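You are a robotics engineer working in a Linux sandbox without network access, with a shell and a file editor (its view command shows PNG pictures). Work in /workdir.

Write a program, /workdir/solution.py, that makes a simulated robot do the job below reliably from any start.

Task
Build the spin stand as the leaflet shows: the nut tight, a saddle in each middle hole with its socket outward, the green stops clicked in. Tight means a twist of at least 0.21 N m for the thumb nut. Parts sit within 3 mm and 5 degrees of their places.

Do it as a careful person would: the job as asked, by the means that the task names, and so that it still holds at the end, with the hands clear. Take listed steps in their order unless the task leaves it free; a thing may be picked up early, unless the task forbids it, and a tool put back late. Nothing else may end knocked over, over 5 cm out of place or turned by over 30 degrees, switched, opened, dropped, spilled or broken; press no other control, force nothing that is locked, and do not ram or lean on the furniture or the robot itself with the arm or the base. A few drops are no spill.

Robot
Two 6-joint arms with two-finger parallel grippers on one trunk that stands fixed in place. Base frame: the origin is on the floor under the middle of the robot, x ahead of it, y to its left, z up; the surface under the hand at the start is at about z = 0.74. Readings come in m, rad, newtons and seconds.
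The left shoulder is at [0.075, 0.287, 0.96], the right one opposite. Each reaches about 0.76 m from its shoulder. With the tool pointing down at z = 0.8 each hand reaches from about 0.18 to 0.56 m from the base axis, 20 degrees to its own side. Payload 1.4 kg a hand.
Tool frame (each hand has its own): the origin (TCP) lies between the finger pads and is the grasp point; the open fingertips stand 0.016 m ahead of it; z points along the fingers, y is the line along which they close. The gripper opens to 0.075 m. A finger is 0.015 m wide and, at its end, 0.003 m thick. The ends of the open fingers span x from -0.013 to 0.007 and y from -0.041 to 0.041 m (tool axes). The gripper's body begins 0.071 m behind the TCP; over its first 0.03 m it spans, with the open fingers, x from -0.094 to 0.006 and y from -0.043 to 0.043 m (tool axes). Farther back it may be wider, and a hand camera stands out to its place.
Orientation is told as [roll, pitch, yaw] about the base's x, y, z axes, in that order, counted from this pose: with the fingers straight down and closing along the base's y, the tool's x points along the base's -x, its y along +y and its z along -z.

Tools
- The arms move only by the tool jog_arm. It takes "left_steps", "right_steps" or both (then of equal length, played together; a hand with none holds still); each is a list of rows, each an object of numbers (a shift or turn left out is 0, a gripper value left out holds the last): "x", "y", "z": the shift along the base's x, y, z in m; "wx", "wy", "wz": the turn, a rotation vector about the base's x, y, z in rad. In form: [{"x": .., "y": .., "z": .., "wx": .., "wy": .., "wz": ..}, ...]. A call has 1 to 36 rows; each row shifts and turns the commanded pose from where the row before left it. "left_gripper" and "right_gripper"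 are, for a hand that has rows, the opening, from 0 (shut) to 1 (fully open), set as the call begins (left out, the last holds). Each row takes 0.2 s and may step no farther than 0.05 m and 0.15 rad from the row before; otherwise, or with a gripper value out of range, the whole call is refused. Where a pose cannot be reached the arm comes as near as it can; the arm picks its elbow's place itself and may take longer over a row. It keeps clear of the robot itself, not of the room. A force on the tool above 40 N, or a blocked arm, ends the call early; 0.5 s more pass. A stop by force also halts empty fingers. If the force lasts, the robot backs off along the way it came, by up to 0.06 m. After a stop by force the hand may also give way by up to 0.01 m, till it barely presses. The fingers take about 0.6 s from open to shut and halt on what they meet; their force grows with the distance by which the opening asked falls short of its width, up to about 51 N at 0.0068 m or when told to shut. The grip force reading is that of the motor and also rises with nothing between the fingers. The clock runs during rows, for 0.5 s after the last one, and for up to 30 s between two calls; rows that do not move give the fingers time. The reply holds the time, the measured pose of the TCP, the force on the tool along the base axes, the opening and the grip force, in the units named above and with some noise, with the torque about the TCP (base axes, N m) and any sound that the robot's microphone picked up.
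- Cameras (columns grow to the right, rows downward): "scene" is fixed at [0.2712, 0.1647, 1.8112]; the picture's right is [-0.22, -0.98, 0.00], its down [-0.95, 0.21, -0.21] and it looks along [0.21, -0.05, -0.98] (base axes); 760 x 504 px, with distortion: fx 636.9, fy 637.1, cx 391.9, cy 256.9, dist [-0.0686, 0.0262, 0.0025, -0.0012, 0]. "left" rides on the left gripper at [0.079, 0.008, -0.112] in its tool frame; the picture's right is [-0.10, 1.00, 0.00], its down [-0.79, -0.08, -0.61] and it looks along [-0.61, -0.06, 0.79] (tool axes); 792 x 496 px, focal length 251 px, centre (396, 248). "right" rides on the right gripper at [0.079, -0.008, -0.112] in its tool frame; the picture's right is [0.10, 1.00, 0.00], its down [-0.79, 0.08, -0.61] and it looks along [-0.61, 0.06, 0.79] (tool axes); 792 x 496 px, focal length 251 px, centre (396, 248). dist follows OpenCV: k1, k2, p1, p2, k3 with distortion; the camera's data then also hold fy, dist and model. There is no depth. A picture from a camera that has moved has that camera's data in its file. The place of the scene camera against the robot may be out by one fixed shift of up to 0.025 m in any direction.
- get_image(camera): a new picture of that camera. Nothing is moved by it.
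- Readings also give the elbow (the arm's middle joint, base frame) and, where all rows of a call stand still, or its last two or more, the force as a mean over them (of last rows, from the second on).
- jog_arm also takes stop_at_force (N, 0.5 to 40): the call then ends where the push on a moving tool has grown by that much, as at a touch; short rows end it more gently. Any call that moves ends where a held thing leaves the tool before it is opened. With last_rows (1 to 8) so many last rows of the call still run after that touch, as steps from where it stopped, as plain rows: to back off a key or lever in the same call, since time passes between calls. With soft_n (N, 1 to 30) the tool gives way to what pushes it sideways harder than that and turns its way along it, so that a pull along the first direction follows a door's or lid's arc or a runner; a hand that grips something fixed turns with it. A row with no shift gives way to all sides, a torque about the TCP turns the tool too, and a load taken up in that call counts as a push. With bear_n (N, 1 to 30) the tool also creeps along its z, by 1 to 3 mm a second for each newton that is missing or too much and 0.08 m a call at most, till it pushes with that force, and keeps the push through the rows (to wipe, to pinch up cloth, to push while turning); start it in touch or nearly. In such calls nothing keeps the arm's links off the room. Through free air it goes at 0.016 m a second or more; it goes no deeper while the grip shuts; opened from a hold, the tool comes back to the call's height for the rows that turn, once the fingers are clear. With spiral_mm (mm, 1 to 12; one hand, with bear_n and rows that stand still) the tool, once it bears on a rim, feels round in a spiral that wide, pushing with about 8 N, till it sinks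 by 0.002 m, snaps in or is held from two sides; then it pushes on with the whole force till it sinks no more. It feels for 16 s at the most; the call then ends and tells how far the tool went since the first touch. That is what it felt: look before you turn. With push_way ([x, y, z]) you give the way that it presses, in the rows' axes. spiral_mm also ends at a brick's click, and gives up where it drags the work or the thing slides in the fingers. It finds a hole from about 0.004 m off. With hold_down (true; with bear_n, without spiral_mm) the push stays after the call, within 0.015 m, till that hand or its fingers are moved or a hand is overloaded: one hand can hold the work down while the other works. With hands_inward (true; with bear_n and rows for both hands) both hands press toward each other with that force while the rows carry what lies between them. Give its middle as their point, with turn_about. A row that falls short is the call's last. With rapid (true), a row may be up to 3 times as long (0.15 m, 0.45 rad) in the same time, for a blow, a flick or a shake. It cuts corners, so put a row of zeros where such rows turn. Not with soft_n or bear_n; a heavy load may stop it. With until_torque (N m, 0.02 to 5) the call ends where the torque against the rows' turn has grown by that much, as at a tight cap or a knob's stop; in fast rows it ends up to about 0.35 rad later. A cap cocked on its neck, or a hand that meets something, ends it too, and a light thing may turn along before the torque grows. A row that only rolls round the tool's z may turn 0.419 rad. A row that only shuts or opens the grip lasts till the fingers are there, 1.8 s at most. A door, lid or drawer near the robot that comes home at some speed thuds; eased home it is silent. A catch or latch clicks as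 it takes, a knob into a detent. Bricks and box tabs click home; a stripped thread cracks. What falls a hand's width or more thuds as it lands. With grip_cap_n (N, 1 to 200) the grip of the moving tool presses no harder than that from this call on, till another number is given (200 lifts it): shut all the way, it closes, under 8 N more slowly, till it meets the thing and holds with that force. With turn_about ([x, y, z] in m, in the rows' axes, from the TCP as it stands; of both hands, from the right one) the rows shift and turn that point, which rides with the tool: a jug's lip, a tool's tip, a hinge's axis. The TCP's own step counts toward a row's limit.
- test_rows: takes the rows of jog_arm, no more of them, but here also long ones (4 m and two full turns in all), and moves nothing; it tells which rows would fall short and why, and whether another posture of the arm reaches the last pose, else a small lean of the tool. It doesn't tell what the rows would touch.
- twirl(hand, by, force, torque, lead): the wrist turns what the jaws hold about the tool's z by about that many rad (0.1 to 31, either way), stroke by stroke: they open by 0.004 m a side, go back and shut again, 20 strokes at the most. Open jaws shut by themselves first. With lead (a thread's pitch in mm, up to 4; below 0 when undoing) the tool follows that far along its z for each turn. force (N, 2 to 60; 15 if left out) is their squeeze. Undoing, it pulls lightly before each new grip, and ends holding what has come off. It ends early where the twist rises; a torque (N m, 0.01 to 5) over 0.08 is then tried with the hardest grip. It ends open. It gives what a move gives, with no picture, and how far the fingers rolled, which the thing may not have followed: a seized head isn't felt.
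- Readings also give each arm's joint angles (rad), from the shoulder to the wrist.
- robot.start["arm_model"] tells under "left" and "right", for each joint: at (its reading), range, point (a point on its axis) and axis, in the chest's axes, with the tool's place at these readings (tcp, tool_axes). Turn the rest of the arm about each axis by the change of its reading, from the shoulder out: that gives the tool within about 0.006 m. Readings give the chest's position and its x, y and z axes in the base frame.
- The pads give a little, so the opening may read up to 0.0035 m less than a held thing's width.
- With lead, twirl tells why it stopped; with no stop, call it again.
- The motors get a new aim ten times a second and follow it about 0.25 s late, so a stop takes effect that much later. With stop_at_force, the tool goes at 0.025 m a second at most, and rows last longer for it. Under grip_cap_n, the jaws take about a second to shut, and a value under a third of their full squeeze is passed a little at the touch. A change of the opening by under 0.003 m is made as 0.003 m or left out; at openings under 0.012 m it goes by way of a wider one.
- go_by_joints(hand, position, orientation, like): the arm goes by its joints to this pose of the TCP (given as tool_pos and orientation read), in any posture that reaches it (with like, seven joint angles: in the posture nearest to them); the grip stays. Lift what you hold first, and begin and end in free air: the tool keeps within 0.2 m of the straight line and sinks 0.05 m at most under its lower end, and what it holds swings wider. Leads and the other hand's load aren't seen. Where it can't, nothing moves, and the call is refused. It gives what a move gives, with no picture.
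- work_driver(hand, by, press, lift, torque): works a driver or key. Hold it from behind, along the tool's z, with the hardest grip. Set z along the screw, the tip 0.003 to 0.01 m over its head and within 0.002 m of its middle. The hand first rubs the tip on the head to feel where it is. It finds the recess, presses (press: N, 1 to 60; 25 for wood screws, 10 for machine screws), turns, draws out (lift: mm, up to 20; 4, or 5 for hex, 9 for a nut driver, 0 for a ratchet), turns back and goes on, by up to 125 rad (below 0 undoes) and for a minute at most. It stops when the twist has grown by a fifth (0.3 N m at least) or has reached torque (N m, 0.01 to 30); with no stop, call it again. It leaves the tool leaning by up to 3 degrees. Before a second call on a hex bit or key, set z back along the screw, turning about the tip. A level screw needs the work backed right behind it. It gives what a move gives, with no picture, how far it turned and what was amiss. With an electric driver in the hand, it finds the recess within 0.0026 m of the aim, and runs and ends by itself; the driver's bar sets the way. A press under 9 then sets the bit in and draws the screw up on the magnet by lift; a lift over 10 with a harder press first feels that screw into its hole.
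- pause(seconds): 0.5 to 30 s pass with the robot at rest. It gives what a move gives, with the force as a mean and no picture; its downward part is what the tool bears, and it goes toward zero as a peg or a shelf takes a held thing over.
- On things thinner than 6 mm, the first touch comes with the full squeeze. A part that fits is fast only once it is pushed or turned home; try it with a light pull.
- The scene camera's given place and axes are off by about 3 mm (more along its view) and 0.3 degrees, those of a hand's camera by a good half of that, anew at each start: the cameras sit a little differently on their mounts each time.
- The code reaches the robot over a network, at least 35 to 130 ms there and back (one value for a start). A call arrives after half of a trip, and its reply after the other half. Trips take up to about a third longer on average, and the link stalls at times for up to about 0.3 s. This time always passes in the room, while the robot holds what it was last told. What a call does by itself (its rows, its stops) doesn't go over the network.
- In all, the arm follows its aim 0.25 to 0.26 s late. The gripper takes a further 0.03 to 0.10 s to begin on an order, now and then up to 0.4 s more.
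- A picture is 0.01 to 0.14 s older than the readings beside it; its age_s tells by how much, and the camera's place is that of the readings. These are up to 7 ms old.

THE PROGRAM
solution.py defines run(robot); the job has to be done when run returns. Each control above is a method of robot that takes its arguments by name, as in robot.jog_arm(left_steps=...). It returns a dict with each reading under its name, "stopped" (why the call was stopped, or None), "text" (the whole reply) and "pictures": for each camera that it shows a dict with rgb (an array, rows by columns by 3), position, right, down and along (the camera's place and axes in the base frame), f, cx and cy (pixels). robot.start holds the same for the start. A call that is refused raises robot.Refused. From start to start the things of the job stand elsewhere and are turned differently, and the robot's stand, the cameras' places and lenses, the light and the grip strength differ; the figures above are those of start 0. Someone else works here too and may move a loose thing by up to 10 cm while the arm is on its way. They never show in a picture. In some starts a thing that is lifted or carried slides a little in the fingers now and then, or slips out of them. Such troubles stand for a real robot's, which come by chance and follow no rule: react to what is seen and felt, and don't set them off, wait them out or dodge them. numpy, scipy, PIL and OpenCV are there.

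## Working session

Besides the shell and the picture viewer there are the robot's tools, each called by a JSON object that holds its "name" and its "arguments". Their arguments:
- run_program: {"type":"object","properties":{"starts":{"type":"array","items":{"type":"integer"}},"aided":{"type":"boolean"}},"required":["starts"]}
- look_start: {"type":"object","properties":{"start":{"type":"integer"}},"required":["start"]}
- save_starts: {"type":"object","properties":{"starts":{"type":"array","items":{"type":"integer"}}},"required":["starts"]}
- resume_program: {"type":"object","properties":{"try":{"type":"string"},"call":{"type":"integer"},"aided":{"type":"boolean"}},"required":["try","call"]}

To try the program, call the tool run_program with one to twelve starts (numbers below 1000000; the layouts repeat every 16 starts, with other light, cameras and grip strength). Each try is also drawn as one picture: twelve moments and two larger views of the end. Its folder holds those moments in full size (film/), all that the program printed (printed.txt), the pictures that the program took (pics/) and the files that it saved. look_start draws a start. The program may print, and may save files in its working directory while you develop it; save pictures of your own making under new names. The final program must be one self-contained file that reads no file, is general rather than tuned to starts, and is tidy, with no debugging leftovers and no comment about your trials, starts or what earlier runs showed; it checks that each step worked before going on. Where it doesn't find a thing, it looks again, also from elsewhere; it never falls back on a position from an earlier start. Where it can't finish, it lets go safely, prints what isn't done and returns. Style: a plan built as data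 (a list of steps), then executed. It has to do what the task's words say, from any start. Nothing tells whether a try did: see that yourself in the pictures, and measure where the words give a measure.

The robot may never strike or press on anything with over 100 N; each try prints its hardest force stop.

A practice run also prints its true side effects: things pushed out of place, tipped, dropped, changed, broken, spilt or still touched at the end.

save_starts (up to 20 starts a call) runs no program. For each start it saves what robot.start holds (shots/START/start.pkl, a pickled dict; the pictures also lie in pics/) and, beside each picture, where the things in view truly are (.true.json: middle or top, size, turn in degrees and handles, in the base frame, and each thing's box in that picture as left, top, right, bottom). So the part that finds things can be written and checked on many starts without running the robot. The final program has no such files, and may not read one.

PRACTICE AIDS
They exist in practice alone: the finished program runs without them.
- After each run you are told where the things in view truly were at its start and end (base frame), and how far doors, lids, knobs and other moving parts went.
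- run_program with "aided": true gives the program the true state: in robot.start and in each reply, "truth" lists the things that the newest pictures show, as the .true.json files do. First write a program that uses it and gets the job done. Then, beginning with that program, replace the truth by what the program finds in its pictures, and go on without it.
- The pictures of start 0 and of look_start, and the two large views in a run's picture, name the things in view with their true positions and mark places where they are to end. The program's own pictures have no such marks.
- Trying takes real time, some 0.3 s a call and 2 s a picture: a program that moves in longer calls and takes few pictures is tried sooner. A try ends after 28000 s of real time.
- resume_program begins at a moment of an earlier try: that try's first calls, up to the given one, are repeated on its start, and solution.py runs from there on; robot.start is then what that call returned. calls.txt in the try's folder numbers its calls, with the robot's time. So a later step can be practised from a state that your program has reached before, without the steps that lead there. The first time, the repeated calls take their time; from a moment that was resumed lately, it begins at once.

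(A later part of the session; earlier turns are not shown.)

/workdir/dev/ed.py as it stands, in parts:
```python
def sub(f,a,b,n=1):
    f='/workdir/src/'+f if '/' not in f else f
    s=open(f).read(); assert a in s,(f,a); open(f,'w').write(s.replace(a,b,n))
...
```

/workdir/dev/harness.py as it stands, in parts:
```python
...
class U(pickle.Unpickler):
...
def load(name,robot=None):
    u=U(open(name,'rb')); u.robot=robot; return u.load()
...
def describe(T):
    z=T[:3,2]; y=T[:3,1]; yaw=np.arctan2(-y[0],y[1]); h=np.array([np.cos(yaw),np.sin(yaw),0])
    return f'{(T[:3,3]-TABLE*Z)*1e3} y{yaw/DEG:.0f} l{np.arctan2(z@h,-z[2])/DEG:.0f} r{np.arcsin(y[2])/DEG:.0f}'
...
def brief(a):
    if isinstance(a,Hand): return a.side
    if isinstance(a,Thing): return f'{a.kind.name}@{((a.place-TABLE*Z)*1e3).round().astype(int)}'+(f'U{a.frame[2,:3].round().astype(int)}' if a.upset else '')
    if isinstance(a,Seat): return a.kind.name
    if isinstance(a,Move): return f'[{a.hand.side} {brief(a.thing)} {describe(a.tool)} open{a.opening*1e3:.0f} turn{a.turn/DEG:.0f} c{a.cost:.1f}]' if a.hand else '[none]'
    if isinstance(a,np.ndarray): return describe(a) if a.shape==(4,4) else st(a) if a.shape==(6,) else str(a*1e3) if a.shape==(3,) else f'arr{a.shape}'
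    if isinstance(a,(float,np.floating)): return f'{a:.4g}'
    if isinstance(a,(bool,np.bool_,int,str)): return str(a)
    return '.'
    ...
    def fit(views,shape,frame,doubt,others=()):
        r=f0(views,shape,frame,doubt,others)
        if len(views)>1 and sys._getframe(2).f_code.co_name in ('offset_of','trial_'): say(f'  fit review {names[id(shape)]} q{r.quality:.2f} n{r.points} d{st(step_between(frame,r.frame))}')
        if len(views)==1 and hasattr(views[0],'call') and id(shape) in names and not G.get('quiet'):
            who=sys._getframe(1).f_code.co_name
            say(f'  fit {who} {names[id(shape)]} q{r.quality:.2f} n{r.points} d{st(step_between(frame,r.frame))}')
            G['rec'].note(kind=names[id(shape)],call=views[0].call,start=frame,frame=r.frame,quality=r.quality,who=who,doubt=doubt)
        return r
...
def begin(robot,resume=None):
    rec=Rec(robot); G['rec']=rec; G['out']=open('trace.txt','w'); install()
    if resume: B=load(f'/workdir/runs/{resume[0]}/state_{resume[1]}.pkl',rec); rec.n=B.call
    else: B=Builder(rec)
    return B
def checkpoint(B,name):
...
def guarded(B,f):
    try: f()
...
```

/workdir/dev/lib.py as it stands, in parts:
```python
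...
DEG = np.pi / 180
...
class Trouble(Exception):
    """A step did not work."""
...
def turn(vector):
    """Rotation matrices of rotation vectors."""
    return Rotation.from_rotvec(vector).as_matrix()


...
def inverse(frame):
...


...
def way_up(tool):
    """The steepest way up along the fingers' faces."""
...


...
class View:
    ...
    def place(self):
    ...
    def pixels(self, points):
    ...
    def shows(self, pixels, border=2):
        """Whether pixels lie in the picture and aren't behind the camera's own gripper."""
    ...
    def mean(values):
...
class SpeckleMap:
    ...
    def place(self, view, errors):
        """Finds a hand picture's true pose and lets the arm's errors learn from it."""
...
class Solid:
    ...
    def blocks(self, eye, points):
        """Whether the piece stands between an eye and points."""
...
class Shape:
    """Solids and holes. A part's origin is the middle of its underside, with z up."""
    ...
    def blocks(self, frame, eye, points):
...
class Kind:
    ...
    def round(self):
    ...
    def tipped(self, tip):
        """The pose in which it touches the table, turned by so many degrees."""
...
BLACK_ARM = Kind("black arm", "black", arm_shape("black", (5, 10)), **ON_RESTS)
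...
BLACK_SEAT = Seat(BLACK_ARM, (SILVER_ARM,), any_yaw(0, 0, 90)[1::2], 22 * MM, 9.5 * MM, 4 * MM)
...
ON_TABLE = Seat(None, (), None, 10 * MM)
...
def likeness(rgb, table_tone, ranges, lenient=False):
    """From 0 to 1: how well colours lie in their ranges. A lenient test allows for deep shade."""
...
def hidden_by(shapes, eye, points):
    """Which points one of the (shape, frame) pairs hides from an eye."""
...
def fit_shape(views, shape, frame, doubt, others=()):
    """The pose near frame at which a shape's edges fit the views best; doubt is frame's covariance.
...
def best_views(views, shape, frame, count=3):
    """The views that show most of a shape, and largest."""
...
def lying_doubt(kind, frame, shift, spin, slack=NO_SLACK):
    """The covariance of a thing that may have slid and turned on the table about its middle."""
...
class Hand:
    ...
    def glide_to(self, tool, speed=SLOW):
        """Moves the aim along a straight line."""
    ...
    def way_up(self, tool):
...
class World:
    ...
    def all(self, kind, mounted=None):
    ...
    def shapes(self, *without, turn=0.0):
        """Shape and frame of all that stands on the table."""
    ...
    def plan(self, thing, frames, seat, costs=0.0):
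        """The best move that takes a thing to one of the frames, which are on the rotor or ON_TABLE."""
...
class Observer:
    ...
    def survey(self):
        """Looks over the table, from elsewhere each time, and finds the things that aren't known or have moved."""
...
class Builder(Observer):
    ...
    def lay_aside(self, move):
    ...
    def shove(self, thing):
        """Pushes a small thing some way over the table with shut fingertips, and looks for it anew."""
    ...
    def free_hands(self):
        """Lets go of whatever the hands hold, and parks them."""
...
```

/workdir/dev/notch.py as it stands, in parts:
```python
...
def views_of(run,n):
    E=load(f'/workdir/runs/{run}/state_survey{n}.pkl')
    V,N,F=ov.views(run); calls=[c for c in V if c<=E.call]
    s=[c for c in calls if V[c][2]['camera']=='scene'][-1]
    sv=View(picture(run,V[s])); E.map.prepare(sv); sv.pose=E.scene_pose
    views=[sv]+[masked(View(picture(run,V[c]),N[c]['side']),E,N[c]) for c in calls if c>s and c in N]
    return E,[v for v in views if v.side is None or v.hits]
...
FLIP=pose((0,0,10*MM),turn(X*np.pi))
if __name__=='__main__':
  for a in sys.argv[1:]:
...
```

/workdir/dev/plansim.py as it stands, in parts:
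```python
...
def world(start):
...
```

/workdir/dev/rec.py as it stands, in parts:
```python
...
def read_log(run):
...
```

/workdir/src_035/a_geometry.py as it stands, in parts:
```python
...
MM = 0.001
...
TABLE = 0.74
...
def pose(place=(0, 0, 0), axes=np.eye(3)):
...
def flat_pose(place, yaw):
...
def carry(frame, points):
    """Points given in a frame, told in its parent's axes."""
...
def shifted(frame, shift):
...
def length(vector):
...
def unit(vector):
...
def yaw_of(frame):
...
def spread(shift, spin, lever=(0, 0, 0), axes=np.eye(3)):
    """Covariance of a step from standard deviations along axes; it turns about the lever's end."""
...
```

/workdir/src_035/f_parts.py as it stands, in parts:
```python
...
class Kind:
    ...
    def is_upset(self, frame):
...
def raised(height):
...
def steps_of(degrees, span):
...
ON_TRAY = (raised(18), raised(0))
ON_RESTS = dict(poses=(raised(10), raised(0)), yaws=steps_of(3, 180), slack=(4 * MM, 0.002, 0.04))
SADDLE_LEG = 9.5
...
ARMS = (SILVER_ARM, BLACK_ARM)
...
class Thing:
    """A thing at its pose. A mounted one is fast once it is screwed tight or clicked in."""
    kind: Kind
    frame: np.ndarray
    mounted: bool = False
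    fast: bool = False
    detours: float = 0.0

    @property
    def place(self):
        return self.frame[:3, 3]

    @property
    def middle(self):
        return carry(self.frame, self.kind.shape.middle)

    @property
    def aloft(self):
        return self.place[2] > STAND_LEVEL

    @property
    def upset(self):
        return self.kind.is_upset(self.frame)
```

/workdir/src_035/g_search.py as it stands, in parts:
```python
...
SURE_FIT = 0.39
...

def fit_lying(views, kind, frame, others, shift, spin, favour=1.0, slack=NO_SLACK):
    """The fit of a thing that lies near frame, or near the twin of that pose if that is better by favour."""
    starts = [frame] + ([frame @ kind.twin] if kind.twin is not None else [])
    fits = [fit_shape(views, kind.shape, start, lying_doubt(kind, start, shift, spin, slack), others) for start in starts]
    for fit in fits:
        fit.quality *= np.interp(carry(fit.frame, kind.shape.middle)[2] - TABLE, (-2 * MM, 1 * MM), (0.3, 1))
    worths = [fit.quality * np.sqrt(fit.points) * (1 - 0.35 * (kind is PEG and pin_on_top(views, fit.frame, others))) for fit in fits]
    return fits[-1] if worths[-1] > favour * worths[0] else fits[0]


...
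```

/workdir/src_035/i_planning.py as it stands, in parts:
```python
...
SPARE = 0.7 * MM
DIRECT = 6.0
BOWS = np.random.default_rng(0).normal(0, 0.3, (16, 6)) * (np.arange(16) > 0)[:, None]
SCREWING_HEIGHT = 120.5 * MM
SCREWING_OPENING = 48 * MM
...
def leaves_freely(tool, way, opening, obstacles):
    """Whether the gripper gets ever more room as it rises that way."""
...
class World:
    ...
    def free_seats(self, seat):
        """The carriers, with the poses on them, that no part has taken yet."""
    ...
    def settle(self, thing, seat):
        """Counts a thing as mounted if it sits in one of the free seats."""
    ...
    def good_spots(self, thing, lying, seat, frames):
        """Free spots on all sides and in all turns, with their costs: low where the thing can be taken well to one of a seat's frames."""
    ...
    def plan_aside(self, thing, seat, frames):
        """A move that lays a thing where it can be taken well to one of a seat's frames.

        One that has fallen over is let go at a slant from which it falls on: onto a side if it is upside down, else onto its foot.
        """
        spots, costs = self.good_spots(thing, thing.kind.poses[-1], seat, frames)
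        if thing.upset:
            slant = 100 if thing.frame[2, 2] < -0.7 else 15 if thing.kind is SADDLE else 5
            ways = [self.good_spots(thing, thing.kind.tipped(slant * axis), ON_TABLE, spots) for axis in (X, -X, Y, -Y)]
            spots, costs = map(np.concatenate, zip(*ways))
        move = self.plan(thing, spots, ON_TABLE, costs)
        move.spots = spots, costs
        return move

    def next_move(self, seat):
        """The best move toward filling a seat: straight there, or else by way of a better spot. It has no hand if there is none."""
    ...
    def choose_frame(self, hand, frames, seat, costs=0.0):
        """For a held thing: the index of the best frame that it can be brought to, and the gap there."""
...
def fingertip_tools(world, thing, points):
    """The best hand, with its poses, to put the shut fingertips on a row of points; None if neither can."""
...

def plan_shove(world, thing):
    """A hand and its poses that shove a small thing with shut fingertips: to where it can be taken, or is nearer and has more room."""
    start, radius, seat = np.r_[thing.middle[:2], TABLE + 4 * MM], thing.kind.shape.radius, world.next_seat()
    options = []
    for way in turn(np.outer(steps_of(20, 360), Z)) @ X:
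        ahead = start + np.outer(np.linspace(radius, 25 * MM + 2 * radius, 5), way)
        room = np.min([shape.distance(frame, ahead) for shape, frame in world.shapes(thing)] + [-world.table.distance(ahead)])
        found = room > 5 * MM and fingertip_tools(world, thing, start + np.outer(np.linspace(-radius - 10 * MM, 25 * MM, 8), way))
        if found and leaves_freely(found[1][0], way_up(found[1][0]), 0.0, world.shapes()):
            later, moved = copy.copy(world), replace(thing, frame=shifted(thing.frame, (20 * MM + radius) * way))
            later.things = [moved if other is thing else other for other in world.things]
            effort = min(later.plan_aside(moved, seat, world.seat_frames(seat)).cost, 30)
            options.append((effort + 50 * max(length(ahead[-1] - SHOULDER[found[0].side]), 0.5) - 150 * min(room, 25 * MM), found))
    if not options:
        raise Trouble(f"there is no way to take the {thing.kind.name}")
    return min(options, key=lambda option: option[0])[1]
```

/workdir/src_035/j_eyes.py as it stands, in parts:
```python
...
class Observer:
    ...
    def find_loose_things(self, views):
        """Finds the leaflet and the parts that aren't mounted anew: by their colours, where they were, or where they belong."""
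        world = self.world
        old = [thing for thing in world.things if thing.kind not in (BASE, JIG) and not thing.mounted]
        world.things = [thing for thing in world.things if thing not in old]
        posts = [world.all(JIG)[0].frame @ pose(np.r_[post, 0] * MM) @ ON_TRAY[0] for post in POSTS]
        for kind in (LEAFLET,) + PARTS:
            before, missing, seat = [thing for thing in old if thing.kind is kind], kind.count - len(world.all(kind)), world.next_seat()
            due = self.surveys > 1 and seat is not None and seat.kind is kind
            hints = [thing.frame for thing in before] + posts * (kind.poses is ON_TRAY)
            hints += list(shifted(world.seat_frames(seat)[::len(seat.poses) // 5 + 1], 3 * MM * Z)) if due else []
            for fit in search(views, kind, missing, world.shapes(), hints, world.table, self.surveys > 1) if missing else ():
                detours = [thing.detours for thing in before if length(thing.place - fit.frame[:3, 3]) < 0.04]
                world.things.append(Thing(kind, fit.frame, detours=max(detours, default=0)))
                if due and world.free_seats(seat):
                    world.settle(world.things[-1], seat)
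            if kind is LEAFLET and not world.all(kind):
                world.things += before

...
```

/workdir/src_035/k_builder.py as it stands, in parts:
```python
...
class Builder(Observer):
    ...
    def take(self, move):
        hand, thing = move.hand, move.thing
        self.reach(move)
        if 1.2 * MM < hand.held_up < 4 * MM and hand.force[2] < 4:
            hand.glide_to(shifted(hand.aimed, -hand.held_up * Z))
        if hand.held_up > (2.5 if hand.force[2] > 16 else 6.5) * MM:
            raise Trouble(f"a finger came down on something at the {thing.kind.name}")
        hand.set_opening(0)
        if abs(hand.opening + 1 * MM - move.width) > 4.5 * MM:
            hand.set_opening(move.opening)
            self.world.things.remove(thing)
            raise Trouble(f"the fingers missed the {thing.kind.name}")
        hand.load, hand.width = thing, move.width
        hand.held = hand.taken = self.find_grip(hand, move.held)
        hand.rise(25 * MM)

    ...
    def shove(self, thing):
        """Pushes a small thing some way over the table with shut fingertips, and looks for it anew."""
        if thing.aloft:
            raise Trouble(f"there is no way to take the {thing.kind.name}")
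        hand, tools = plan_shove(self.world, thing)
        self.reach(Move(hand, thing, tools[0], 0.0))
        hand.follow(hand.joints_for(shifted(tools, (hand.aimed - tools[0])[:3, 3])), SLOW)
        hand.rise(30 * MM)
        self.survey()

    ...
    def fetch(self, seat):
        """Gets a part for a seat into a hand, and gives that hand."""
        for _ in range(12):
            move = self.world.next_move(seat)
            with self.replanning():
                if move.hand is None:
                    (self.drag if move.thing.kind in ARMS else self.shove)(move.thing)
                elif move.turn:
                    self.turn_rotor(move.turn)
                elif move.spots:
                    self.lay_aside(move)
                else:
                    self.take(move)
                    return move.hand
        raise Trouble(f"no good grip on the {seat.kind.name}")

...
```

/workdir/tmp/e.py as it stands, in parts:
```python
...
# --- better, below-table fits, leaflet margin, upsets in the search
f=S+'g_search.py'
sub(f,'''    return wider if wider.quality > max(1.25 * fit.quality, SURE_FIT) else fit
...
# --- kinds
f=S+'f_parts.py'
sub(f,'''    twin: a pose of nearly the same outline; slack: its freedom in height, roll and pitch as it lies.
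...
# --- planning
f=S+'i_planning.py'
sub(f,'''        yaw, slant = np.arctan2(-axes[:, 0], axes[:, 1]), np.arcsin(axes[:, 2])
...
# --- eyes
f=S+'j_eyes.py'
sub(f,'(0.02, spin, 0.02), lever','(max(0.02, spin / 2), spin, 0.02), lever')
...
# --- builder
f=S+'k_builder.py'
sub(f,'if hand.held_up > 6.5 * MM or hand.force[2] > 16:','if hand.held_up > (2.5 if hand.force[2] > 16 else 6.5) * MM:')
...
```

```bash
cd /workdir/dev; cat > /tmp/w.py <<'EOF'
import sys; sys.path.insert(0,'/workdir/dev')
from rec import *
np.set_printoptions(precision=2,suppress=True,linewidth=200)
L=read_log('030_start58')
for e in L:
    if e[1]=='jog_arm' and 574<=e[0]<=588:
        r=e[3]; print(e[0],round(r['time'],1),'L',np.array(r['left_force']),np.array(r['left_torque']),r['left_grasp_force'],'R',np.array(r['right_tool_pos'])*1e3,np.array(r['right_force']),r['right_opening'],r.get('heard'))
        if e[0]==583: print(r['text'][:400])
EOF
python3 /tmp/w.py; cd ..; for r in runs/030_* runs/035_*; do echo -n "${r##*/}: "; awk '/ tighten$/{n=0} /g.tighten . rows(3[0-9]|4)/{n++} /pull_tight (left|right)/{printf "%d ", n}' $r/trace.txt; done; echo; grep -c "40 N" runs/0[23]*/trace.txt | grep -v ":0" | tr '\n' ' '
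```

```text
030_start51: 17 030_start52: 030_start53: 0 030_start55: 18 030_start56: 15 030_start58: 2 1 2 1 1 2 2 030_start59: 15 030_start61: 16 030_start62: 15 030_start63: 15 035_start64: 15 035_start65: 15 035_start66: 0 035_start68: 23 1 1 035_start69: 0 035_start70: 0 035_start71: 0 035_start74: 15 035_start75: 17 035_start77: 17 
runs/028_start17/trace.txt:4 runs/030_start58/trace.txt:2 runs/035_start71/trace.txt:2 Traceback (most recent call last):
  File "/tmp/w.py", line 3, in <module>
    np.set_printoptions(precision=2,suppress=True,linewidth=200)
    ^^
NameError: name 'np' is not defined
```

```bash
cd /workdir/dev; sed -i 's/^from rec import \*/from rec import *\nimport numpy as np/' /tmp/w.py; python3 /tmp/w.py; grep -n "^57[0-9]\|^58[0-9]" ../runs/030_start58/calls.txt | cut -c1-100 | sed -n '10,16p'
```

```text
574 1115.8 L [-7.2  6.4  0.4] [ 0.04 -0.08  0.01] 55.9 R [496.9 -43.1 849.9] [-0.1  0.9  0.1] 0.0248 None
575 1123.8 L [-5.6  3.7 -1.6] [-0.1   0.05  0.11] 56.1 R [497.  -43.1 850.3] [-4.1 -2.  -0.8] 0.025 None
576 1129.4 L [-6.7  5.1 -0.9] [ 0.04 -0.07 -0.04] 0.1 R [497.2 -43.  850.5] [-3.2 -0.4 -0.2] 0.0248 None
577 1130.3 L [ 5.3 -2.6  6.5] [-0.02  0.04 -0.08] 56.0 R [497.3 -43.  850.5] [-2.6 -0.9 -0.3] 0.0248 None
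578 1138.1 L [-7.4  2.8  1.4] [-0.03  0.03  0.1 ] 56.3 R [497.2 -43.1 850.5] [-2.1 -0.7 -0.2] 0.025 None
579 1143.8 L [-6.8  5.4 -0.2] [ 0.01 -0.05 -0.07] 0.1 R [497.3 -43.1 850.5] [-1.3 -0.2  0.1] 0.0248 None
580 1144.8 L [ 3.3 -1.9  4.1] [-0.01 -0.01 -0.06] 55.9 R [497.3 -43.  850.5] [-0.4  0.2 -0.4] 0.0248 None
581 1152.7 L [-6.4  3.6  1.1] [0.01 0.   0.1 ] 55.3 R [497.3 -43.1 850.4] [-0.3 -0.3  0.4] 0.025 None
582 1158.3 L [-6.1  5.1  0.2] [ 0.02 -0.04 -0.04] 0.1 R [497.3 -43.1 850.4] [0.1 0.  0.4] 0.0248 None
583 1159.5 L [1.4 0.7 2.7] [ 0.06 -0.01 -0.19] 55.8 R [499.8 -42.3 850.4] [ 0.3  0.4 -0.6] 0.025 None
time: 1159.5
left_tool_pos: [0.4556, 0.0566, 0.8707]
left_orientation: [-0.026, -0.44, 1.192]
left_force: [1.4, 0.7, 2.7]
left_mean force: [-3.7, 2.97, 1.3]
left_torque: [0.06, -0.01, -0.19]
left_opening: 0.0302
left_grasp_force: 55.8
left_joint angles: [0.62, 0.866, 0.0, 1.016, 1.344, 2.004, 1.824]
left_elbow: [0.24, 0.1719, 1.131]
right_tool_pos: [0.4998, -0.0423, 0.8504]
right_orientation: [0.0
584 1161.0 L [ 2.6 -2.7  0.3] [ 0.04  0.04 -0.01] 0.0 R [498.  -42.8 850.5] [-0.1  0.  -0.6] 0.0248 None
585 1162.6 L [-6.5  5.3 -2.4] [-0.03 -0.05 -0.06] 0.1 R [497.7 -42.9 850.5] [-0.2  0.6  1. ] 0.0248 None
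586 1166.7 L [2.3 2.8 0.5] [0.   0.03 0.05] 0.1 R [497.5 -42.9 850.5] [-0.4 -0.7  0.3] 0.0248 None
587 1167.5 L [2.  3.7 1.7] [-0.04  0.06  0.02] 0.1 R [497.3 -42.4 851.2] [-7.  -1.4 -1.1] 0.0319 None
588 1169.1 L [2.6 2.2 1.2] [0.   0.07 0.04] 0.0 R [496.7 -42.9 877.3] [ 0.3  0.  -2.6] 0.0319 None
579:579 1143.8 s jog_arm
580:580 1144.8 s jog_arm
581:581 1152.7 s jog_arm
582:582 1158.3 s jog_arm
583:583 1159.5 s jog_arm
584:584 1161.0 s jog_arm
585:585 1162.6 s jog_arm
```

```bash
cd /workdir/dev; grep -n "def spread" -A8 ../src/a_geometry.py; cat > notch2.py <<'EOF'
from notch import *
import glob,os,pickle
def notch_shape(kind):
    s=Shape(kind.shape.solids); keep=(np.abs(s.edges[:,:2,0])<11.8*MM).all(1)
    s.edges,s.ranges=s.edges[keep],s.ranges[keep]; return s
def colour_test(views,k,frame,others):
    """per view: mean likeness where only the frame covers, less where only its flip covers"""
    pts=np.array([(x,y,z) for x in (-7,-3.5,0,3.5,7) for y in np.linspace(-10,10,9) for z in (2,3,7,8)])*MM
    P=carry(frame,pts); out=[]
    for v in views:
        if (P[0]-v.place)@v.pose[:3,2]<0.03: continue
        px=v.pixels(P); ok=v.shows(px)&~hidden_by(others,v.place,P)
        far=P+0.05*unit(P-v.place)
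        def cover(fr): return np.array([k.shape.blocks(shifted(fr,d*0.8*MM),v.place,far) for d in np.r_[np.eye(3),-np.eye(3)]])
        a,b=cover(frame),cover(frame@FLIP)
        A,B=ok&a.all(0)&~b.any(0),ok&b.all(0)&~a.any(0)
        if A.any() and B.any():
            rgb=cv2.remap(v.rgb,px[None].astype(np.float32),None,cv2.INTER_LINEAR)[0].astype(np.float32)
            l=likeness(rgb,v.table_tone,np.array(COLOURS[k.colour]))
            out.append((l[A].mean()-l[B].mean(),v.focal[0]/length(P[0]-v.place)/1000))
    return out
def report(a):
    run,n=a.split(':'); E=load(f'/workdir/runs/{run}/state_survey{n}.pkl')
    if not any(t.kind in ARMS and not t.mounted for t in E.world.things): return
    E,views=views_of(run,n)
    for t in E.world.things:
        if t.kind in ARMS and not t.mounted:
            k=t.kind; others=E.world.shapes(t); ch=best_views(views,k.shape,t.frame,4); line=f'{a[4:]} {brief(t)}'
            fl=flat_pose(np.r_[t.place[:2],TABLE],yaw_of(t.frame)); fs=[]
            for name,fr in [('up',t.frame),('edge',fl@k.tipped(90*X))]:
                f=fit_shape(ch,k.shape,fr,lying_doubt(k,fr,4*MM,0.03,k.slack if fr[2,3]>TABLE+2*MM and name=='up' else NO_SLACK),others)
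                f=fit_shape(ch,k.shape,f.frame,lying_doubt(k,f.frame,1.5*MM,0.02),others); fs.append(f)
                line+=f' {name} {f.quality:.2f}'
            f=max(fs,key=lambda f:f.quality); ns=notch_shape(k); nv=best_views(views,ns,f.frame,5)
            q=[fit_shape(nv,ns,g,spread((3*MM,0.3*MM,0.3*MM),0.002,np.zeros(3),g[:3,:3]),others) for g in (f.frame,f.frame@FLIP)]
            c=colour_test(views,k,f.frame,others)
            line+=f' | notch {q[0].quality:.2f} flip {q[1].quality:.2f} | colour {np.average([x for x,w in c],weights=[w*w for x,w in c]) if c else 0:.2f} n{len(c)}'
            print(line,flush=True)
if __name__=='__main__':
    for a in sys.argv[1:]: report(a)
EOF
(python3 notch2.py 035_start68:{0,2,3,4,5,6,7,8} 030_start58:{1,2,3,4} 030_start56:{1,2} 030_start63:{1,2} > /tmp/n1.txt 2>&1 &) ; python3 notch2.py 035_start{64,65,66,69,70,71,74,75,77}:0 035_start77:{1,2,3,4} 035_start71:{1,2} 2>&1 | tail -40; sleep 5; cat /tmp/n1.txt | tail -30
```

```text
100:def spread(shift, spin, lever=(0, 0, 0), axes=np.eye(3)):
101-    """Covariance of a step from standard deviations along axes; it turns about the lever's end."""
102-    root = np.kron(np.eye(2), axes) * np.r_[np.broadcast_to(shift, 3), np.broadcast_to(spin, 3)]
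103-    root[:3] += cross_matrix(lever) @ root[3:]
104-    return root @ root.T
105-
106-
start64:0 silver arm@[646 307  10] up 0.50 edge 0.40 | notch 0.47 flip 0.39 | colour -0.28 n4
start64:0 black arm@[ 625 -108   12] up 0.81 edge 0.52 | notch 0.82 flip 0.22 | colour 0.95 n6
start65:0 silver arm@[649 369  12] up 0.52 edge 0.43 | notch 0.48 flip 0.23 | colour 0.10 n4
start65:0 black arm@[638  -7  12] up 0.81 edge 0.54 | notch 0.80 flip 0.17 | colour 0.98 n8
start66:0 silver arm@[633 330  12] up 0.59 edge 0.44 | notch 0.53 flip 0.19 | colour 0.32 n4
start66:0 black arm@[ 649 -127    8] up 0.88 edge 0.52 | notch 0.71 flip 0.19 | colour 0.65 n6
start69:0 silver arm@[677 278  12] up 0.63 edge 0.47 | notch 0.65 flip 0.30 | colour 0.40 n3
start69:0 black arm@[710 -71   0] up 0.92 edge 0.65 | notch 0.84 flip 0.40 | colour 0.74 n7
start70:0 silver arm@[629 277  12] up 0.58 edge 0.42 | notch 0.59 flip 0.23 | colour 0.21 n4
start70:0 black arm@[628 -61  12] up 0.76 edge 0.52 | notch 0.77 flip 0.09 | colour 0.80 n7
start71:0 silver arm@[672 263   0] up 0.64 edge 0.41 | notch 0.70 flip 0.42 | colour 0.29 n3
start71:0 black arm@[ 629 -106   13] up 0.76 edge 0.53 | notch 0.70 flip 0.25 | colour 0.85 n7
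start74:0 silver arm@[662 269   8] up 0.52 edge 0.39 | notch 0.56 flip 0.36 | colour 0.22 n4
start74:0 black arm@[ 625 -243   11] up 0.84 edge 0.52 | notch 0.70 flip 0.23 | colour 0.08 n5
start75:0 silver arm@[622 156  12] up 0.61 edge 0.42 | notch 0.60 flip 0.25 | colour 0.16 n5
start75:0 black arm@[ 628 -211   12] up 0.76 edge 0.54 | notch 0.70 flip 0.17 | colour 0.91 n5
start77:0 silver arm@[691 273   0] up 0.63 edge 0.40 | notch 0.60 flip 0.42 | colour 0.25 n4
start77:0 black arm@[639  -5  13] up 0.78 edge 0.53 | notch 0.72 flip 0.29 | colour 0.74 n8
start77:1 silver arm@[687 276   0] up 0.64 edge 0.41 | notch 0.55 flip 0.38 | colour 0.10 n5
start77:1 black arm@[639  -6  13] up 0.75 edge 0.54 | notch 0.70 flip 0.15 | colour 0.67 n8
start77:2 silver arm@[683 482   1] up 0.50 edge 0.32 | notch 0.45 flip 0.38 | colour -0.18 n4
start77:2 black arm@[638  -6  14] up 0.72 edge 0.48 | notch 0.51 flip 0.19 | colour 0.54 n10
start77:3 silver arm@[686 499   0] up 0.59 edge 0.38 | notch 0.54 flip 0.37 | colour 0.16 n4
start77:3 black arm@[638  -7  13] up 0.79 edge 0.56 | notch 0.74 flip 0.15 | colour 0.58 n8
start77:4 silver arm@[686 499   0] up 0.47 edge 0.28 | notch 0.45 flip 0.38 | colour -0.17 n3
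start77:4 black arm@[639  -6  12] up 0.70 edge 0.51 | notch 0.52 flip 0.18 | colour 0.69 n8
start71:1 silver arm@[672 418   0] up 0.66 edge 0.39 | notch 0.59 flip 0.38 | colour 0.24 n4
start71:1 black arm@[ 629 -107   13] up 0.73 edge 0.54 | notch 0.58 flip 0.22 | colour 0.75 n7
start71:2 silver arm@[647 439   0] up 0.57 edge 0.32 | notch 0.45 flip 0.36 | colour 0.03 n5
start71:2 black arm@[ 629 -106   12] up 0.74 edge 0.50 | notch 0.64 flip 0.31 | colour 0.65 n9
start68:0 silver arm@[629 281  12] up 0.65 edge 0.52 | notch 0.75 flip 0.32 | colour 0.31 n4
start68:0 black arm@[630 -56  13] up 0.80 edge 0.53 | notch 0.75 flip 0.22 | colour 0.93 n7
start68:2 black arm@[663 -51   0] up 0.53 edge 0.90 | notch 0.80 flip 0.36 | colour 0.16 n11
start68:3 black arm@[ 650 -119   13] up 0.45 edge 0.46 | notch 0.47 flip 0.53 | colour 0.43 n8
start68:4 black arm@[ 671 -123    0] up 0.57 edge 0.91 | notch 0.80 flip 0.43 | colour 0.33 n8
start68:5 black arm@[ 678 -123    0] up 0.61 edge 0.89 | notch 0.78 flip 0.40 | colour 0.47 n8
start68:6 black arm@[ 678 -116   -3] up 0.61 edge 0.84 | notch 0.49 flip 0.48 | colour 0.13 n8
start68:7 black arm@[ 571 -361    0] up 0.70 edge 0.44 | notch 0.60 flip 0.70 | colour 0.01 n2
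start68:8 black arm@[459 112  99] up 0.77 edge 0.11 | notch 0.39 flip 0.56 | colour 0.00 n0
start58:1 silver arm@[660 266   8] up 0.54 edge 0.39 | notch 0.56 flip 0.38 | colour 0.01 n5
start58:1 black arm@[ 624 -246   10] up 0.79 edge 0.47 | notch 0.69 flip 0.24 | colour 0.20 n5
start58:2 black arm@[ 542 -319    7] up 0.56 edge 0.34 | notch 0.63 flip 0.34 | colour 0.00 n0
start58:3 black arm@[ 490 -420    0] up 0.77 edge 0.42 | notch 0.80 flip 0.38 | colour 0.46 n3
start58:4 black arm@[ 496 -422    0] up 0.77 edge 0.49 | notch 0.83 flip 0.43 | colour 0.02 n2
start56:1 black arm@[ 608 -268    7] up 0.64 edge 0.51 | notch 0.61 flip 0.33 | colour 0.62 n3
Traceback (most recent call last):
  File "/workdir/dev/notch2.py", line 40, in <module>
    for a in sys.argv[1:]: report(a)
                           ~~~~~~^^^
  File "/workdir/dev/notch2.py", line 23, in report
    run,n=a.split(':'); E=load(f'/workdir/runs/{run}/state_survey{n}.pkl')
                          ~~~~^^^^^^^^^^^^^^^^^^^^^^^^^^^^^^^^^^^^^^^^^^^^
  File "/workdir/dev/harness.py", line 19, in load
    u=U(open(name,'rb')); u.robot=robot; return u.load()
        ~~~~^^^^^^^^^^^
FileNotFoundError: [Errno 2] No such file or directory: '/workdir/runs/030_start56/state_survey2.pkl'
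```

```bash
cd /workdir; cat > /tmp/e1.py <<'EOF'
import sys; sys.path.insert(0,'/workdir/dev')
from ed import *
sub('f_parts.py','''ON_RESTS = dict(poses=(raised(10), raised(0)), yaws=steps_of(3, 180), slack=(4 * MM, 0.002, 0.04))''',
'''ON_RESTS = dict(poses=(raised(10), raised(0)), yaws=steps_of(3, 180), slack=(4 * MM, 0.002, 0.04), tips=(90 * X,))
ARM_FLIP = pose(10 * MM * Z, turn(X * np.pi))''')
sub('f_parts.py','''    """A thing at its pose. A mounted one is fast once it is screwed tight or clicked in."""''',
'''    """A thing at its pose. A mounted one is fast once it is screwed tight or clicked in.

    An arm that lies upside down is flipped, and keeps an upright pose.
    """''')
sub('f_parts.py','''    fast: bool = False
''','''    fast: bool = False
    flipped: bool = False
''')
sub('f_parts.py','''        return self.kind.is_upset(self.frame)''','''        return self.flipped or self.kind.is_upset(self.frame)''')
sub('g_search.py','''def fit_lying(views''','''def mind_notch(views, arm, others):
    """Finds out whether an arm's notch is on the opposite face, which its outline hardly tells."""
    middle = Shape(arm.kind.shape.solids)
    near = np.abs(middle.edges[:, :2, 0]).max(-1) < 12 * MM
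    middle.edges, middle.ranges = middle.edges[near], middle.ranges[near]
    views, doubt = best_views(views, middle, arm.frame, 5), spread((4 * MM, 0.3 * MM, 0.3 * MM), 0.002, axes=arm.frame[:3, :3])
    same, opposite = (fit_shape(views, middle, frame, doubt, others).quality for frame in (arm.frame, arm.frame @ ARM_FLIP))
    if arm.upset and opposite > same:
        arm.frame = arm.frame @ ARM_FLIP
    else:
        arm.flipped = opposite > max(1.08 * same, SURE_FIT)


def fit_lying(views''')
sub('j_eyes.py','''                world.things.append(Thing(kind, fit.frame, detours=max(detours, default=0)))
                if due and world.free_seats(seat):
                    world.settle(world.things[-1], seat)''','''                thing = Thing(kind, fit.frame, detours=max(detours, default=0))
                if kind in ARMS and self.surveys > 1:
                    mind_notch(views, thing, world.shapes())
                world.things.append(thing)
                if due and world.free_seats(seat) and not thing.upset:
                    world.settle(thing, seat)''')
sub('i_planning.py','''        if thing.upset:
            slant =''','''        if thing.flipped:
            ways = [self.good_spots(thing, thing.kind.tipped(slant * X), ON_TABLE, spots) for slant in (FLIP_SLANT, -FLIP_SLANT)]
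            spots, costs = map(np.concatenate, zip((spots, costs + 20), *ways))
        elif thing.upset:
            slant =''')
sub('i_planning.py','''DIRECT = 6.0
''','''DIRECT = 6.0
FLIP_SLANT = 85
''')
sub('i_planning.py','''def plan_shove(world, thing):''','''def sweep_tools(world, thing, points):
    """Like fingertip_tools, if the fingers can come down beside a thing at the first point."""
    found = fingertip_tools(world, thing, points)
    return found if found and leaves_freely(found[1][0], way_up(found[1][0]), 0.0, world.shapes()) else None


def plan_toppling(world, arm):
    """A hand and its poses that push over an arm that stands on its edge, so that it falls onto its foot."""
    for along, side, run_up in itertools.product((25, 50, 80, 110, 135), (-1, 1), (18, 28)):
        start = carry(arm.frame, np.array([along * side, 0, 5]) * MM) + 5 * MM * Z
        found = sweep_tools(world, arm, start + np.outer(np.linspace(run_up, -14, 8) * MM, arm.frame[:3, 2]))
        if found:
            return found
    raise Trouble(f"the {arm.kind.name} lies out of reach")


def plan_shove(world, thing):''')
sub('i_planning.py','''        found = room > 5 * MM and fingertip_tools(world, thing, start + np.outer(np.linspace(-radius - 10 * MM, 25 * MM, 8), way))
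        if found and leaves_freely(found[1][0], way_up(found[1][0]), 0.0, world.shapes()):''','''        found = room > 5 * MM and sweep_tools(world, thing, start + np.outer(np.linspace(-radius - 10 * MM, 25 * MM, 8), way))
        if found:''')
sub('k_builder.py','''        """Pushes a small thing some way over the table with shut fingertips, and looks for it anew."""''','''        """Pushes a small thing some way over the table with shut fingertips, or an arm off its edge, and looks for it anew."""''')
sub('k_builder.py','''        hand, tools = plan_shove(self.world, thing)''','''        hand, tools = (plan_toppling if thing.kind in ARMS else plan_shove)(self.world, thing)''')
sub('k_builder.py','''                    (self.drag if move.thing.kind in ARMS else self.shove)(move.thing)''','''                    flat = move.thing.kind in ARMS and not move.thing.kind.is_upset(move.thing.frame)
                    (self.drag if flat else self.shove)(move.thing)''')
sub('k_builder.py','''        if hand.held_up > (2.5 if hand.force[2] > 16 else 6.5) * MM:
            raise Trouble(f"a finger came down on something at the {thing.kind.name}")
''','''        if hand.held_up > (2.5 if hand.force[2] > 16 else 6.5) * MM:
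            raise Trouble(f"a finger came down on something at the {thing.kind.name}")
        if hand.force[2] > 12:
            hand.glide_to(shifted(hand.aimed, 1.5 * MM * Z))
''')
EOF
cat dev/ed.py; python3 /tmp/e1.py && python3 build.py; sed -i "s/else '')\$/else '')+'F'*getattr(a,'flipped',False)/" dev/harness.py; grep -n "isinstance(a,Thing)" dev/harness.py; cat > /tmp/w.py <<'EOF'
import sys; sys.path.insert(0,'/workdir/dev')
from notch import *
import time
for a in sys.argv[1:]:
    run,n=a.split(':'); B,views=views_of(run,n); t0=time.time()
    B.find_loose_things(views); t1=time.time()
    arms=[t for t in B.world.things if t.kind in ARMS and not t.mounted]
    print(a,[brief(t) for t in arms],f'{t1-t0:.0f}s',flush=True)
    t=arms[-1]
    if t.upset:
        for h in B.hands: h.setbacks=[]
        m=B.world.next_move(BLACK_SEAT); print('  ',brief(m),f'{time.time()-t1:.0f}s')
        if m.hand:
            h=m.hand; h.load,h.held,h.width=t,m.held,m.width
            i,g=B.world.choose_frame(h,m.spots[0],ON_TABLE,m.spots[1]); print('   release',describe(m.spots[0][i]@inverse(m.held)),m.spots[0][i][2,:3],g)
        elif not t.flipped:
            h,tools=plan_toppling(B.world,t); print('   topple',h.side,describe(tools[0]),describe(tools[-1]))
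EOF
cd dev; (python3 /tmp/w.py 035_start68:{2,3,4} > /tmp/n1.txt 2>&1 &); python3 /tmp/w.py 035_start68:{6,7,8} 2>&1 | tail; sleep 3; cat /tmp/n1.txt | tail
```

```text
def sub(f,a,b,n=1):
    f='/workdir/src/'+f if '/' not in f else f
    s=open(f).read(); assert a in s,(f,a); open(f,'w').write(s.replace(a,b,n))
def between(f,a,b,new):
    f='/workdir/src/'+f if '/' not in f else f
    s=open(f).read(); i=s.index(a); j=s.index(b,i+1) if b else len(s); open(f,'w').write(s[:i]+new+s[j:])
29:    if isinstance(a,Thing): return f'{a.kind.name}@{((a.place-TABLE*Z)*1e3).round().astype(int)}'+(f'U{a.frame[2,:3].round().astype(int)}' if a.upset else '')+'F'*getattr(a,'flipped',False)
Traceback (most recent call last):
  File "/tmp/w.py", line 8, in <module>
    print(a,[brief(t) for t in arms],f'{t1-t0:.0f}s',flush=True)
             ~~~~~^^^
  File "/workdir/dev/harness.py", line 29, in brief
    if isinstance(a,Thing): return f'{a.kind.name}@{((a.place-TABLE*Z)*1e3).round().astype(int)}'+(f'U{a.frame[2,:3].round().astype(int)}' if a.upset else '')+'F'*getattr(a,'flipped',False)
                                                                                                                                                               ~~~^~~~~~~~~~~~~~~~~~~~~~~~~~~
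TypeError: can't multiply sequence by non-int of type 'numpy.bool'
Traceback (most recent call last):
  File "/tmp/w.py", line 8, in <module>
    print(a,[brief(t) for t in arms],f'{t1-t0:.0f}s',flush=True)
             ~~~~~^^^
  File "/workdir/dev/harness.py", line 29, in brief
    if isinstance(a,Thing): return f'{a.kind.name}@{((a.place-TABLE*Z)*1e3).round().astype(int)}'+(f'U{a.frame[2,:3].round().astype(int)}' if a.upset else '')+'F'*getattr(a,'flipped',False)
                                                                                                                                                               ~~~^~~~~~~~~~~~~~~~~~~~~~~~~~~
TypeError: can't multiply sequence by non-int of type 'numpy.bool'
```

```bash
cd /workdir; sed -i "s/'F'\*getattr(a,'flipped',False)/'F'*bool(a.flipped)/" dev/harness.py; cd dev; (python3 /tmp/w.py 035_start68:{2,3,4} > /tmp/n1.txt 2>&1 &); python3 /tmp/w.py 035_start68:{6,7,8} 2>&1 | tail; sleep 3; cat /tmp/n1.txt | tail
```

```text
035_start68:6 ['black arm@[ 661 -129   12]U[0 1 0]'] 25s
   [none] 8s
   topple right [ 676.4328 -151.7164   31.0998] y120 l-0 r-30 [ 644.4333 -151.6297   30.9290] y120 l-0 r-30
035_start68:7 ['black arm@[ 571 -361    0]U[0 0 1]F'] 23s
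   [right black arm@[ 571 -361    0]U[0 0 1]F [ 550.3102 -360.9182   17.9837] y0 l12 r-0 open36 turn0 c25.2] 4s
   release [ 489.0087 -360.0000   18.0009] y-0 l12 r-0 [0.0000 0.0000 1.0000] 0.0
035_start68:8 ['black arm@[459 112  99]U[0 0 1]F'] 28s
   [left black arm@[459 112  99]U[0 0 1]F [473.8317 125.4257 118.8457] y41 l4 r-0 open36 turn0 c20.8] 4s
   release [469.1398 486.9536  19.4877] y20 l4 r-0 [0.0000 0.0000 1.0000] 0.0
035_start68:2 ['black arm@[652 -51  12]U[0 1 0]'] 26s
   [none] 8s
   topple right [670.8541 -81.1303  31.1174] y135 l-12 r-30 [638.8546 -80.9757  31.0255] y135 l-12 r-30
035_start68:3 ['black arm@[ 650 -119   13]'] 24s
035_start68:4 ['black arm@[ 660 -121   11]U[0 1 0]'] 25s
   [none] 10s
   topple right [ 673.3382 -146.1076   30.8903] y120 l-0 r-30 [ 641.4522 -143.4189   30.6613] y120 l-0 r-30
```

```bash
cd /workdir/dev; cat > /tmp/w2.py <<'EOF'
import sys; sys.path.insert(0,'/workdir/dev')
from harness import *
B=load('/workdir/runs/035_start68/state_survey7.pkl'); W=B.world
for h in B.hands: h.setbacks=[]
t=W.all(BLACK_ARM)[0]
for place,yaw in (((0.571,-0.361),0),((0.45,-0.36),0),((0.40,-0.36),60),((0.40,-0.36),120),((0.45,-0.33),90)):
  t.frame=flat_pose(np.r_[place,TABLE],yaw*DEG)
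  for slant in (75,85):
    spots,costs=map(np.concatenate,zip(*[W.spots(t,t.kind.tipped(s*X)) for s in (slant,-slant)]))
    sel=spots[:,1,3]<0; spots,costs=spots[sel][::3],costs[sel][::3]
    t0=time.time(); m=W.plan(t,spots,ON_TABLE,costs); line=f'{place} {yaw} {slant} {len(spots)} {brief(m)} {time.time()-t0:.0f}s'
    if m.hand:
        h=m.hand; h.load,h.held,h.width=t,m.held,m.width
        i,g=W.choose_frame(h,spots,ON_TABLE,costs); line+=f' release {describe(spots[i]@inverse(m.held))} gap {g*1e3:.1f}'; h.load=None
    print(line,flush=True)
EOF
python3 /tmp/w2.py
```

```text
(0.571, -0.361) 0 75 102 [right black arm@[ 571 -361    0] [ 550.0 -362.8   18.4] y-0 l12 r11 open36 turn0 c4.6] 1s release [ 489.0 -377.5   17.1] y-0 l26 r-64 gap 8.0
(0.571, -0.361) 0 85 105 [right black arm@[ 571 -361    0] [ 551.3 -358.5   18.6] y-0 l4 r-15 open36 turn0 c7.6] 1s release [ 457.0 -335.8   15.0] y-20 l12 r70 gap 8.0
(0.45, -0.36) 0 75 102 [right black arm@[ 450 -360    0] [ 471.0 -362.5   18.5] y-0 l0 r15 open36 turn0 c3.6] 1s release [ 555.5 -341.1   17.8] y20 l0 r-60 gap 9.0
(0.45, -0.36) 0 85 105 [right black arm@[ 450 -360    0] [ 470.3 -357.5   18.6] y-0 l4 r-15 open36 turn0 c6.3] 1s release [ 494.6 -349.4   15.0] y-20 l12 r70 gap 8.0
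(0.4, -0.36) 60 75 102 [right black arm@[ 400 -360    0] [ 412.6 -343.0   18.5] y60 l0 r15 open36 turn0 c3.6] 1s release [ 555.5 -341.1   17.8] y20 l0 r-60 gap 9.0
(0.4, -0.36) 60 85 105 [right black arm@[ 400 -360    0] [ 408.0 -341.2   18.6] y60 l4 r-15 open36 turn0 c6.3] 2s release [ 494.6 -349.4   15.0] y-20 l12 r70 gap 8.0
(0.4, -0.36) 120 75 102 [right black arm@[ 400 -360    0] [ 388.4 -344.8   18.5] y-60 l-0 r15 open36 turn0 c3.6] 2s release [ 461.0 -347.6   17.8] y-0 l-0 r-60 gap 8.0
(0.4, -0.36) 120 85 105 [right black arm@[ 400 -360    0] [ 412.6 -377.0   18.5] y-60 l0 r-15 open36 turn0 c6.5] 2s release [ 465.2 -319.6   15.0] y-20 l0 r70 gap 8.5
(0.45, -0.33) 90 75 102 [right black arm@[ 450 -330    0] [ 448.2 -349.0   18.4] y-90 l12 r11 open36 turn0 c3.9] 2s release [ 499.0 -347.5   17.1] y-0 l26 r-64 gap 9.0
(0.45, -0.33) 90 85 105 [none] 6s
```

```bash
cd /workdir; cat > /tmp/e2.py <<'EOF'
import sys; sys.path.insert(0,'/workdir/dev')
from ed import *
sub('i_planning.py','''            ways = [self.good_spots(thing, thing.kind.tipped(slant * X), ON_TABLE, spots) for slant in (FLIP_SLANT, -FLIP_SLANT)]
            spots, costs = map(np.concatenate, zip((spots, costs + 20), *ways))
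''','''            edges, prices = self.spots(thing, thing.kind.tipped(FLIP_SLANT * X))
            spots, costs = np.r_[spots, edges], np.r_[costs + 20, prices]
''')
EOF
python3 /tmp/e2.py; python3 build.py; cat dev/stub.py; cat > solution.py <<'EOF'
import sys; sys.path.insert(0,'/workdir/dev')
from harness import *
def run(robot):
    B=begin(robot); W=B.world
    def go():
        B.survey()
        slants=iter((85,95,75,85,90,80,85,85,85))
        for k in range(8):
            t=W.all(BLACK_ARM)[0]; print(k,brief(t)); checkpoint(B,f'k{k}')
            try:
                if t.kind.is_upset(t.frame): B.shove(t); print(' toppled')
                else:
                    t.flipped=True; s=next(slants)
                    spots,costs=W.spots(t,t.kind.tipped(s*X)); flat,fc=W.spots(t,np.eye(4))
                    keep=(flat[:,0,3]<0.5); flat,fc=flat[keep][::2],fc[keep][::2]
                    spots,costs=np.r_[spots,flat],np.r_[costs,fc+20]
                    m=W.plan(t,spots,ON_TABLE,costs); m.spots=spots,costs; print(' slant',s,brief(m))
                    B.lay_aside(m)
            except Trouble as e:
                print(' trouble',e); B.free_hands(); B.survey()
        print(brief(W.all(BLACK_ARM)[0])); checkpoint(B,'end')
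    guarded(B,go)
EOF
```

```text
import sys; sys.path.insert(0,'/workdir/dev')
from harness import *
def run(robot):
    drive(begin(robot),troubles=12)
```

{"name": "run_program", "arguments": {"starts": [68]}}

```text
start 68: the program ran to its end; ended at 818 s after 383 calls; force stops 0; side effects: none; picture: runs/036_start68/film.png
truly, at the start (base frame, m): bearing ring middle [0.483, -0.015, 0.76], turned -90.0 degrees; ball cage middle [0.553, -0.015, 0.761], turned -90.0 degrees; bearing ring middle [0.483, -0.085, 0.76], turned -90.0 degrees; red hub middle [0.479, 0.251, 0.778], turned -94.0 degrees; silver arm middle [0.628, 0.278, 0.757], turned -90.0 degrees; black arm middle [0.628, -0.058, 0.757], turned -90.0 degrees; clamp disc middle [0.553, -0.085, 0.76], turned -90.0 degrees; yellow saddle middle [0.315, 0.223, 0.749], turned -30.0 degrees; yellow saddle middle [0.418, 0.369, 0.749], turned -106.0 degrees; yellow saddle middle [0.541, 0.329, 0.749], turned 167.0 degrees; yellow saddle middle [0.556, 0.416, 0.749], turned -176.0 degrees; thumb nut middle [0.353, -0.075, 0.746], turned 98.0 degrees; green stop peg middle [0.293, 0.11, 0.748], turned -46.0 degrees; green stop peg middle [0.42, -0.044, 0.748], turned 171.0 degrees; green stop peg middle [0.412, -0.222, 0.748], turned -94.0 degrees; green stop peg middle [0.549, -0.258, 0.748], turned 88.0 degrees
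truly, at the end (base frame, m): bearing ring middle [0.483, -0.015, 0.76], turned -90.0 degrees; ball cage middle [0.553, -0.015, 0.761], turned -90.0 degrees; bearing ring middle [0.483, -0.085, 0.76], turned -90.0 degrees; red hub middle [0.479, 0.251, 0.778], turned -94.0 degrees; silver arm middle [0.628, 0.278, 0.757], turned -90.0 degrees; black arm middle [0.477, -0.36, 0.745], turned -20.0 degrees; clamp disc middle [0.553, -0.085, 0.76], turned -90.0 degrees; yellow saddle middle [0.315, 0.223, 0.749], turned -30.0 degrees; yellow saddle middle [0.418, 0.369, 0.749], turned -106.0 degrees; yellow saddle middle [0.541, 0.329, 0.749], turned 167.0 degrees; yellow saddle middle [0.556, 0.416, 0.749], turned -176.0 degrees; thumb nut middle [0.353, -0.075, 0.746], turned 98.0 degrees; green stop peg middle [0.293, 0.11, 0.748], turned -46.0 degrees; green stop peg middle [0.42, -0.044, 0.748], turned 171.0 degrees; green stop peg middle [0.412, -0.222, 0.748], turned -94.0 degrees; green stop peg middle [0.552, -0.258, 0.748], turned -2.0 degrees
0 black arm@[630 -56  12]
 slant 85 [right black arm@[630 -56  12]U[0 0 1]F [625.8 -77.3  24.7] y-90 l-0 r26 open36 turn0 c6.3]
1 black arm@[ 610 -315    0]
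 slant 95 [right black arm@[ 610 -315    0]U[0 0 1]F [ 592.5 -327.6   17.9] y39 l16 r-6 open36 turn0 c21.2]
2 black arm@[ 482 -330    0]
 slant 75 [right black arm@[ 482 -330    0]U[0 0 1]F [ 501.8 -334.4   18.6] y-20 l4 r-15 open36 turn0 c4.0]
3 black arm@[ 484 -348    0]
 slant 85 [right black arm@[ 484 -348    0]U[0 0 1]F [ 503.3 -355.2   17.9] y-20 l4 r0 open36 turn0 c20.1]
4 black arm@[ 481 -360    0]
 slant 90 [right black arm@[ 481 -360    0]U[0 0 1]F [ 500.9 -360.1   18.1] y0 l4 r-0 open36 turn0 c20.1]
5 black arm@[ 480 -361    0]
 slant 80 [right black arm@[ 480 -361    0]U[0 0 1]F [ 459.2 -363.0   18.3] y-0 l8 r11 open36 turn0 c5.3]
6 black arm@[ 484 -373    0]
 slant 85 [right black arm@[ 484 -373    0]U[0 0 1]F [ 504.6 -370.5   18.3] y-0 l-0 r-15 open36 turn0 c6.4]
7 black arm@[ 457 -319    0]
 slant 85 [right black arm@[ 457 -319    0]U[0 0 1]F [ 476.3 -326.7   18.2] y-21 l4 r0 open36 turn0 c20.2]
black arm@[ 480 -361    0]
```

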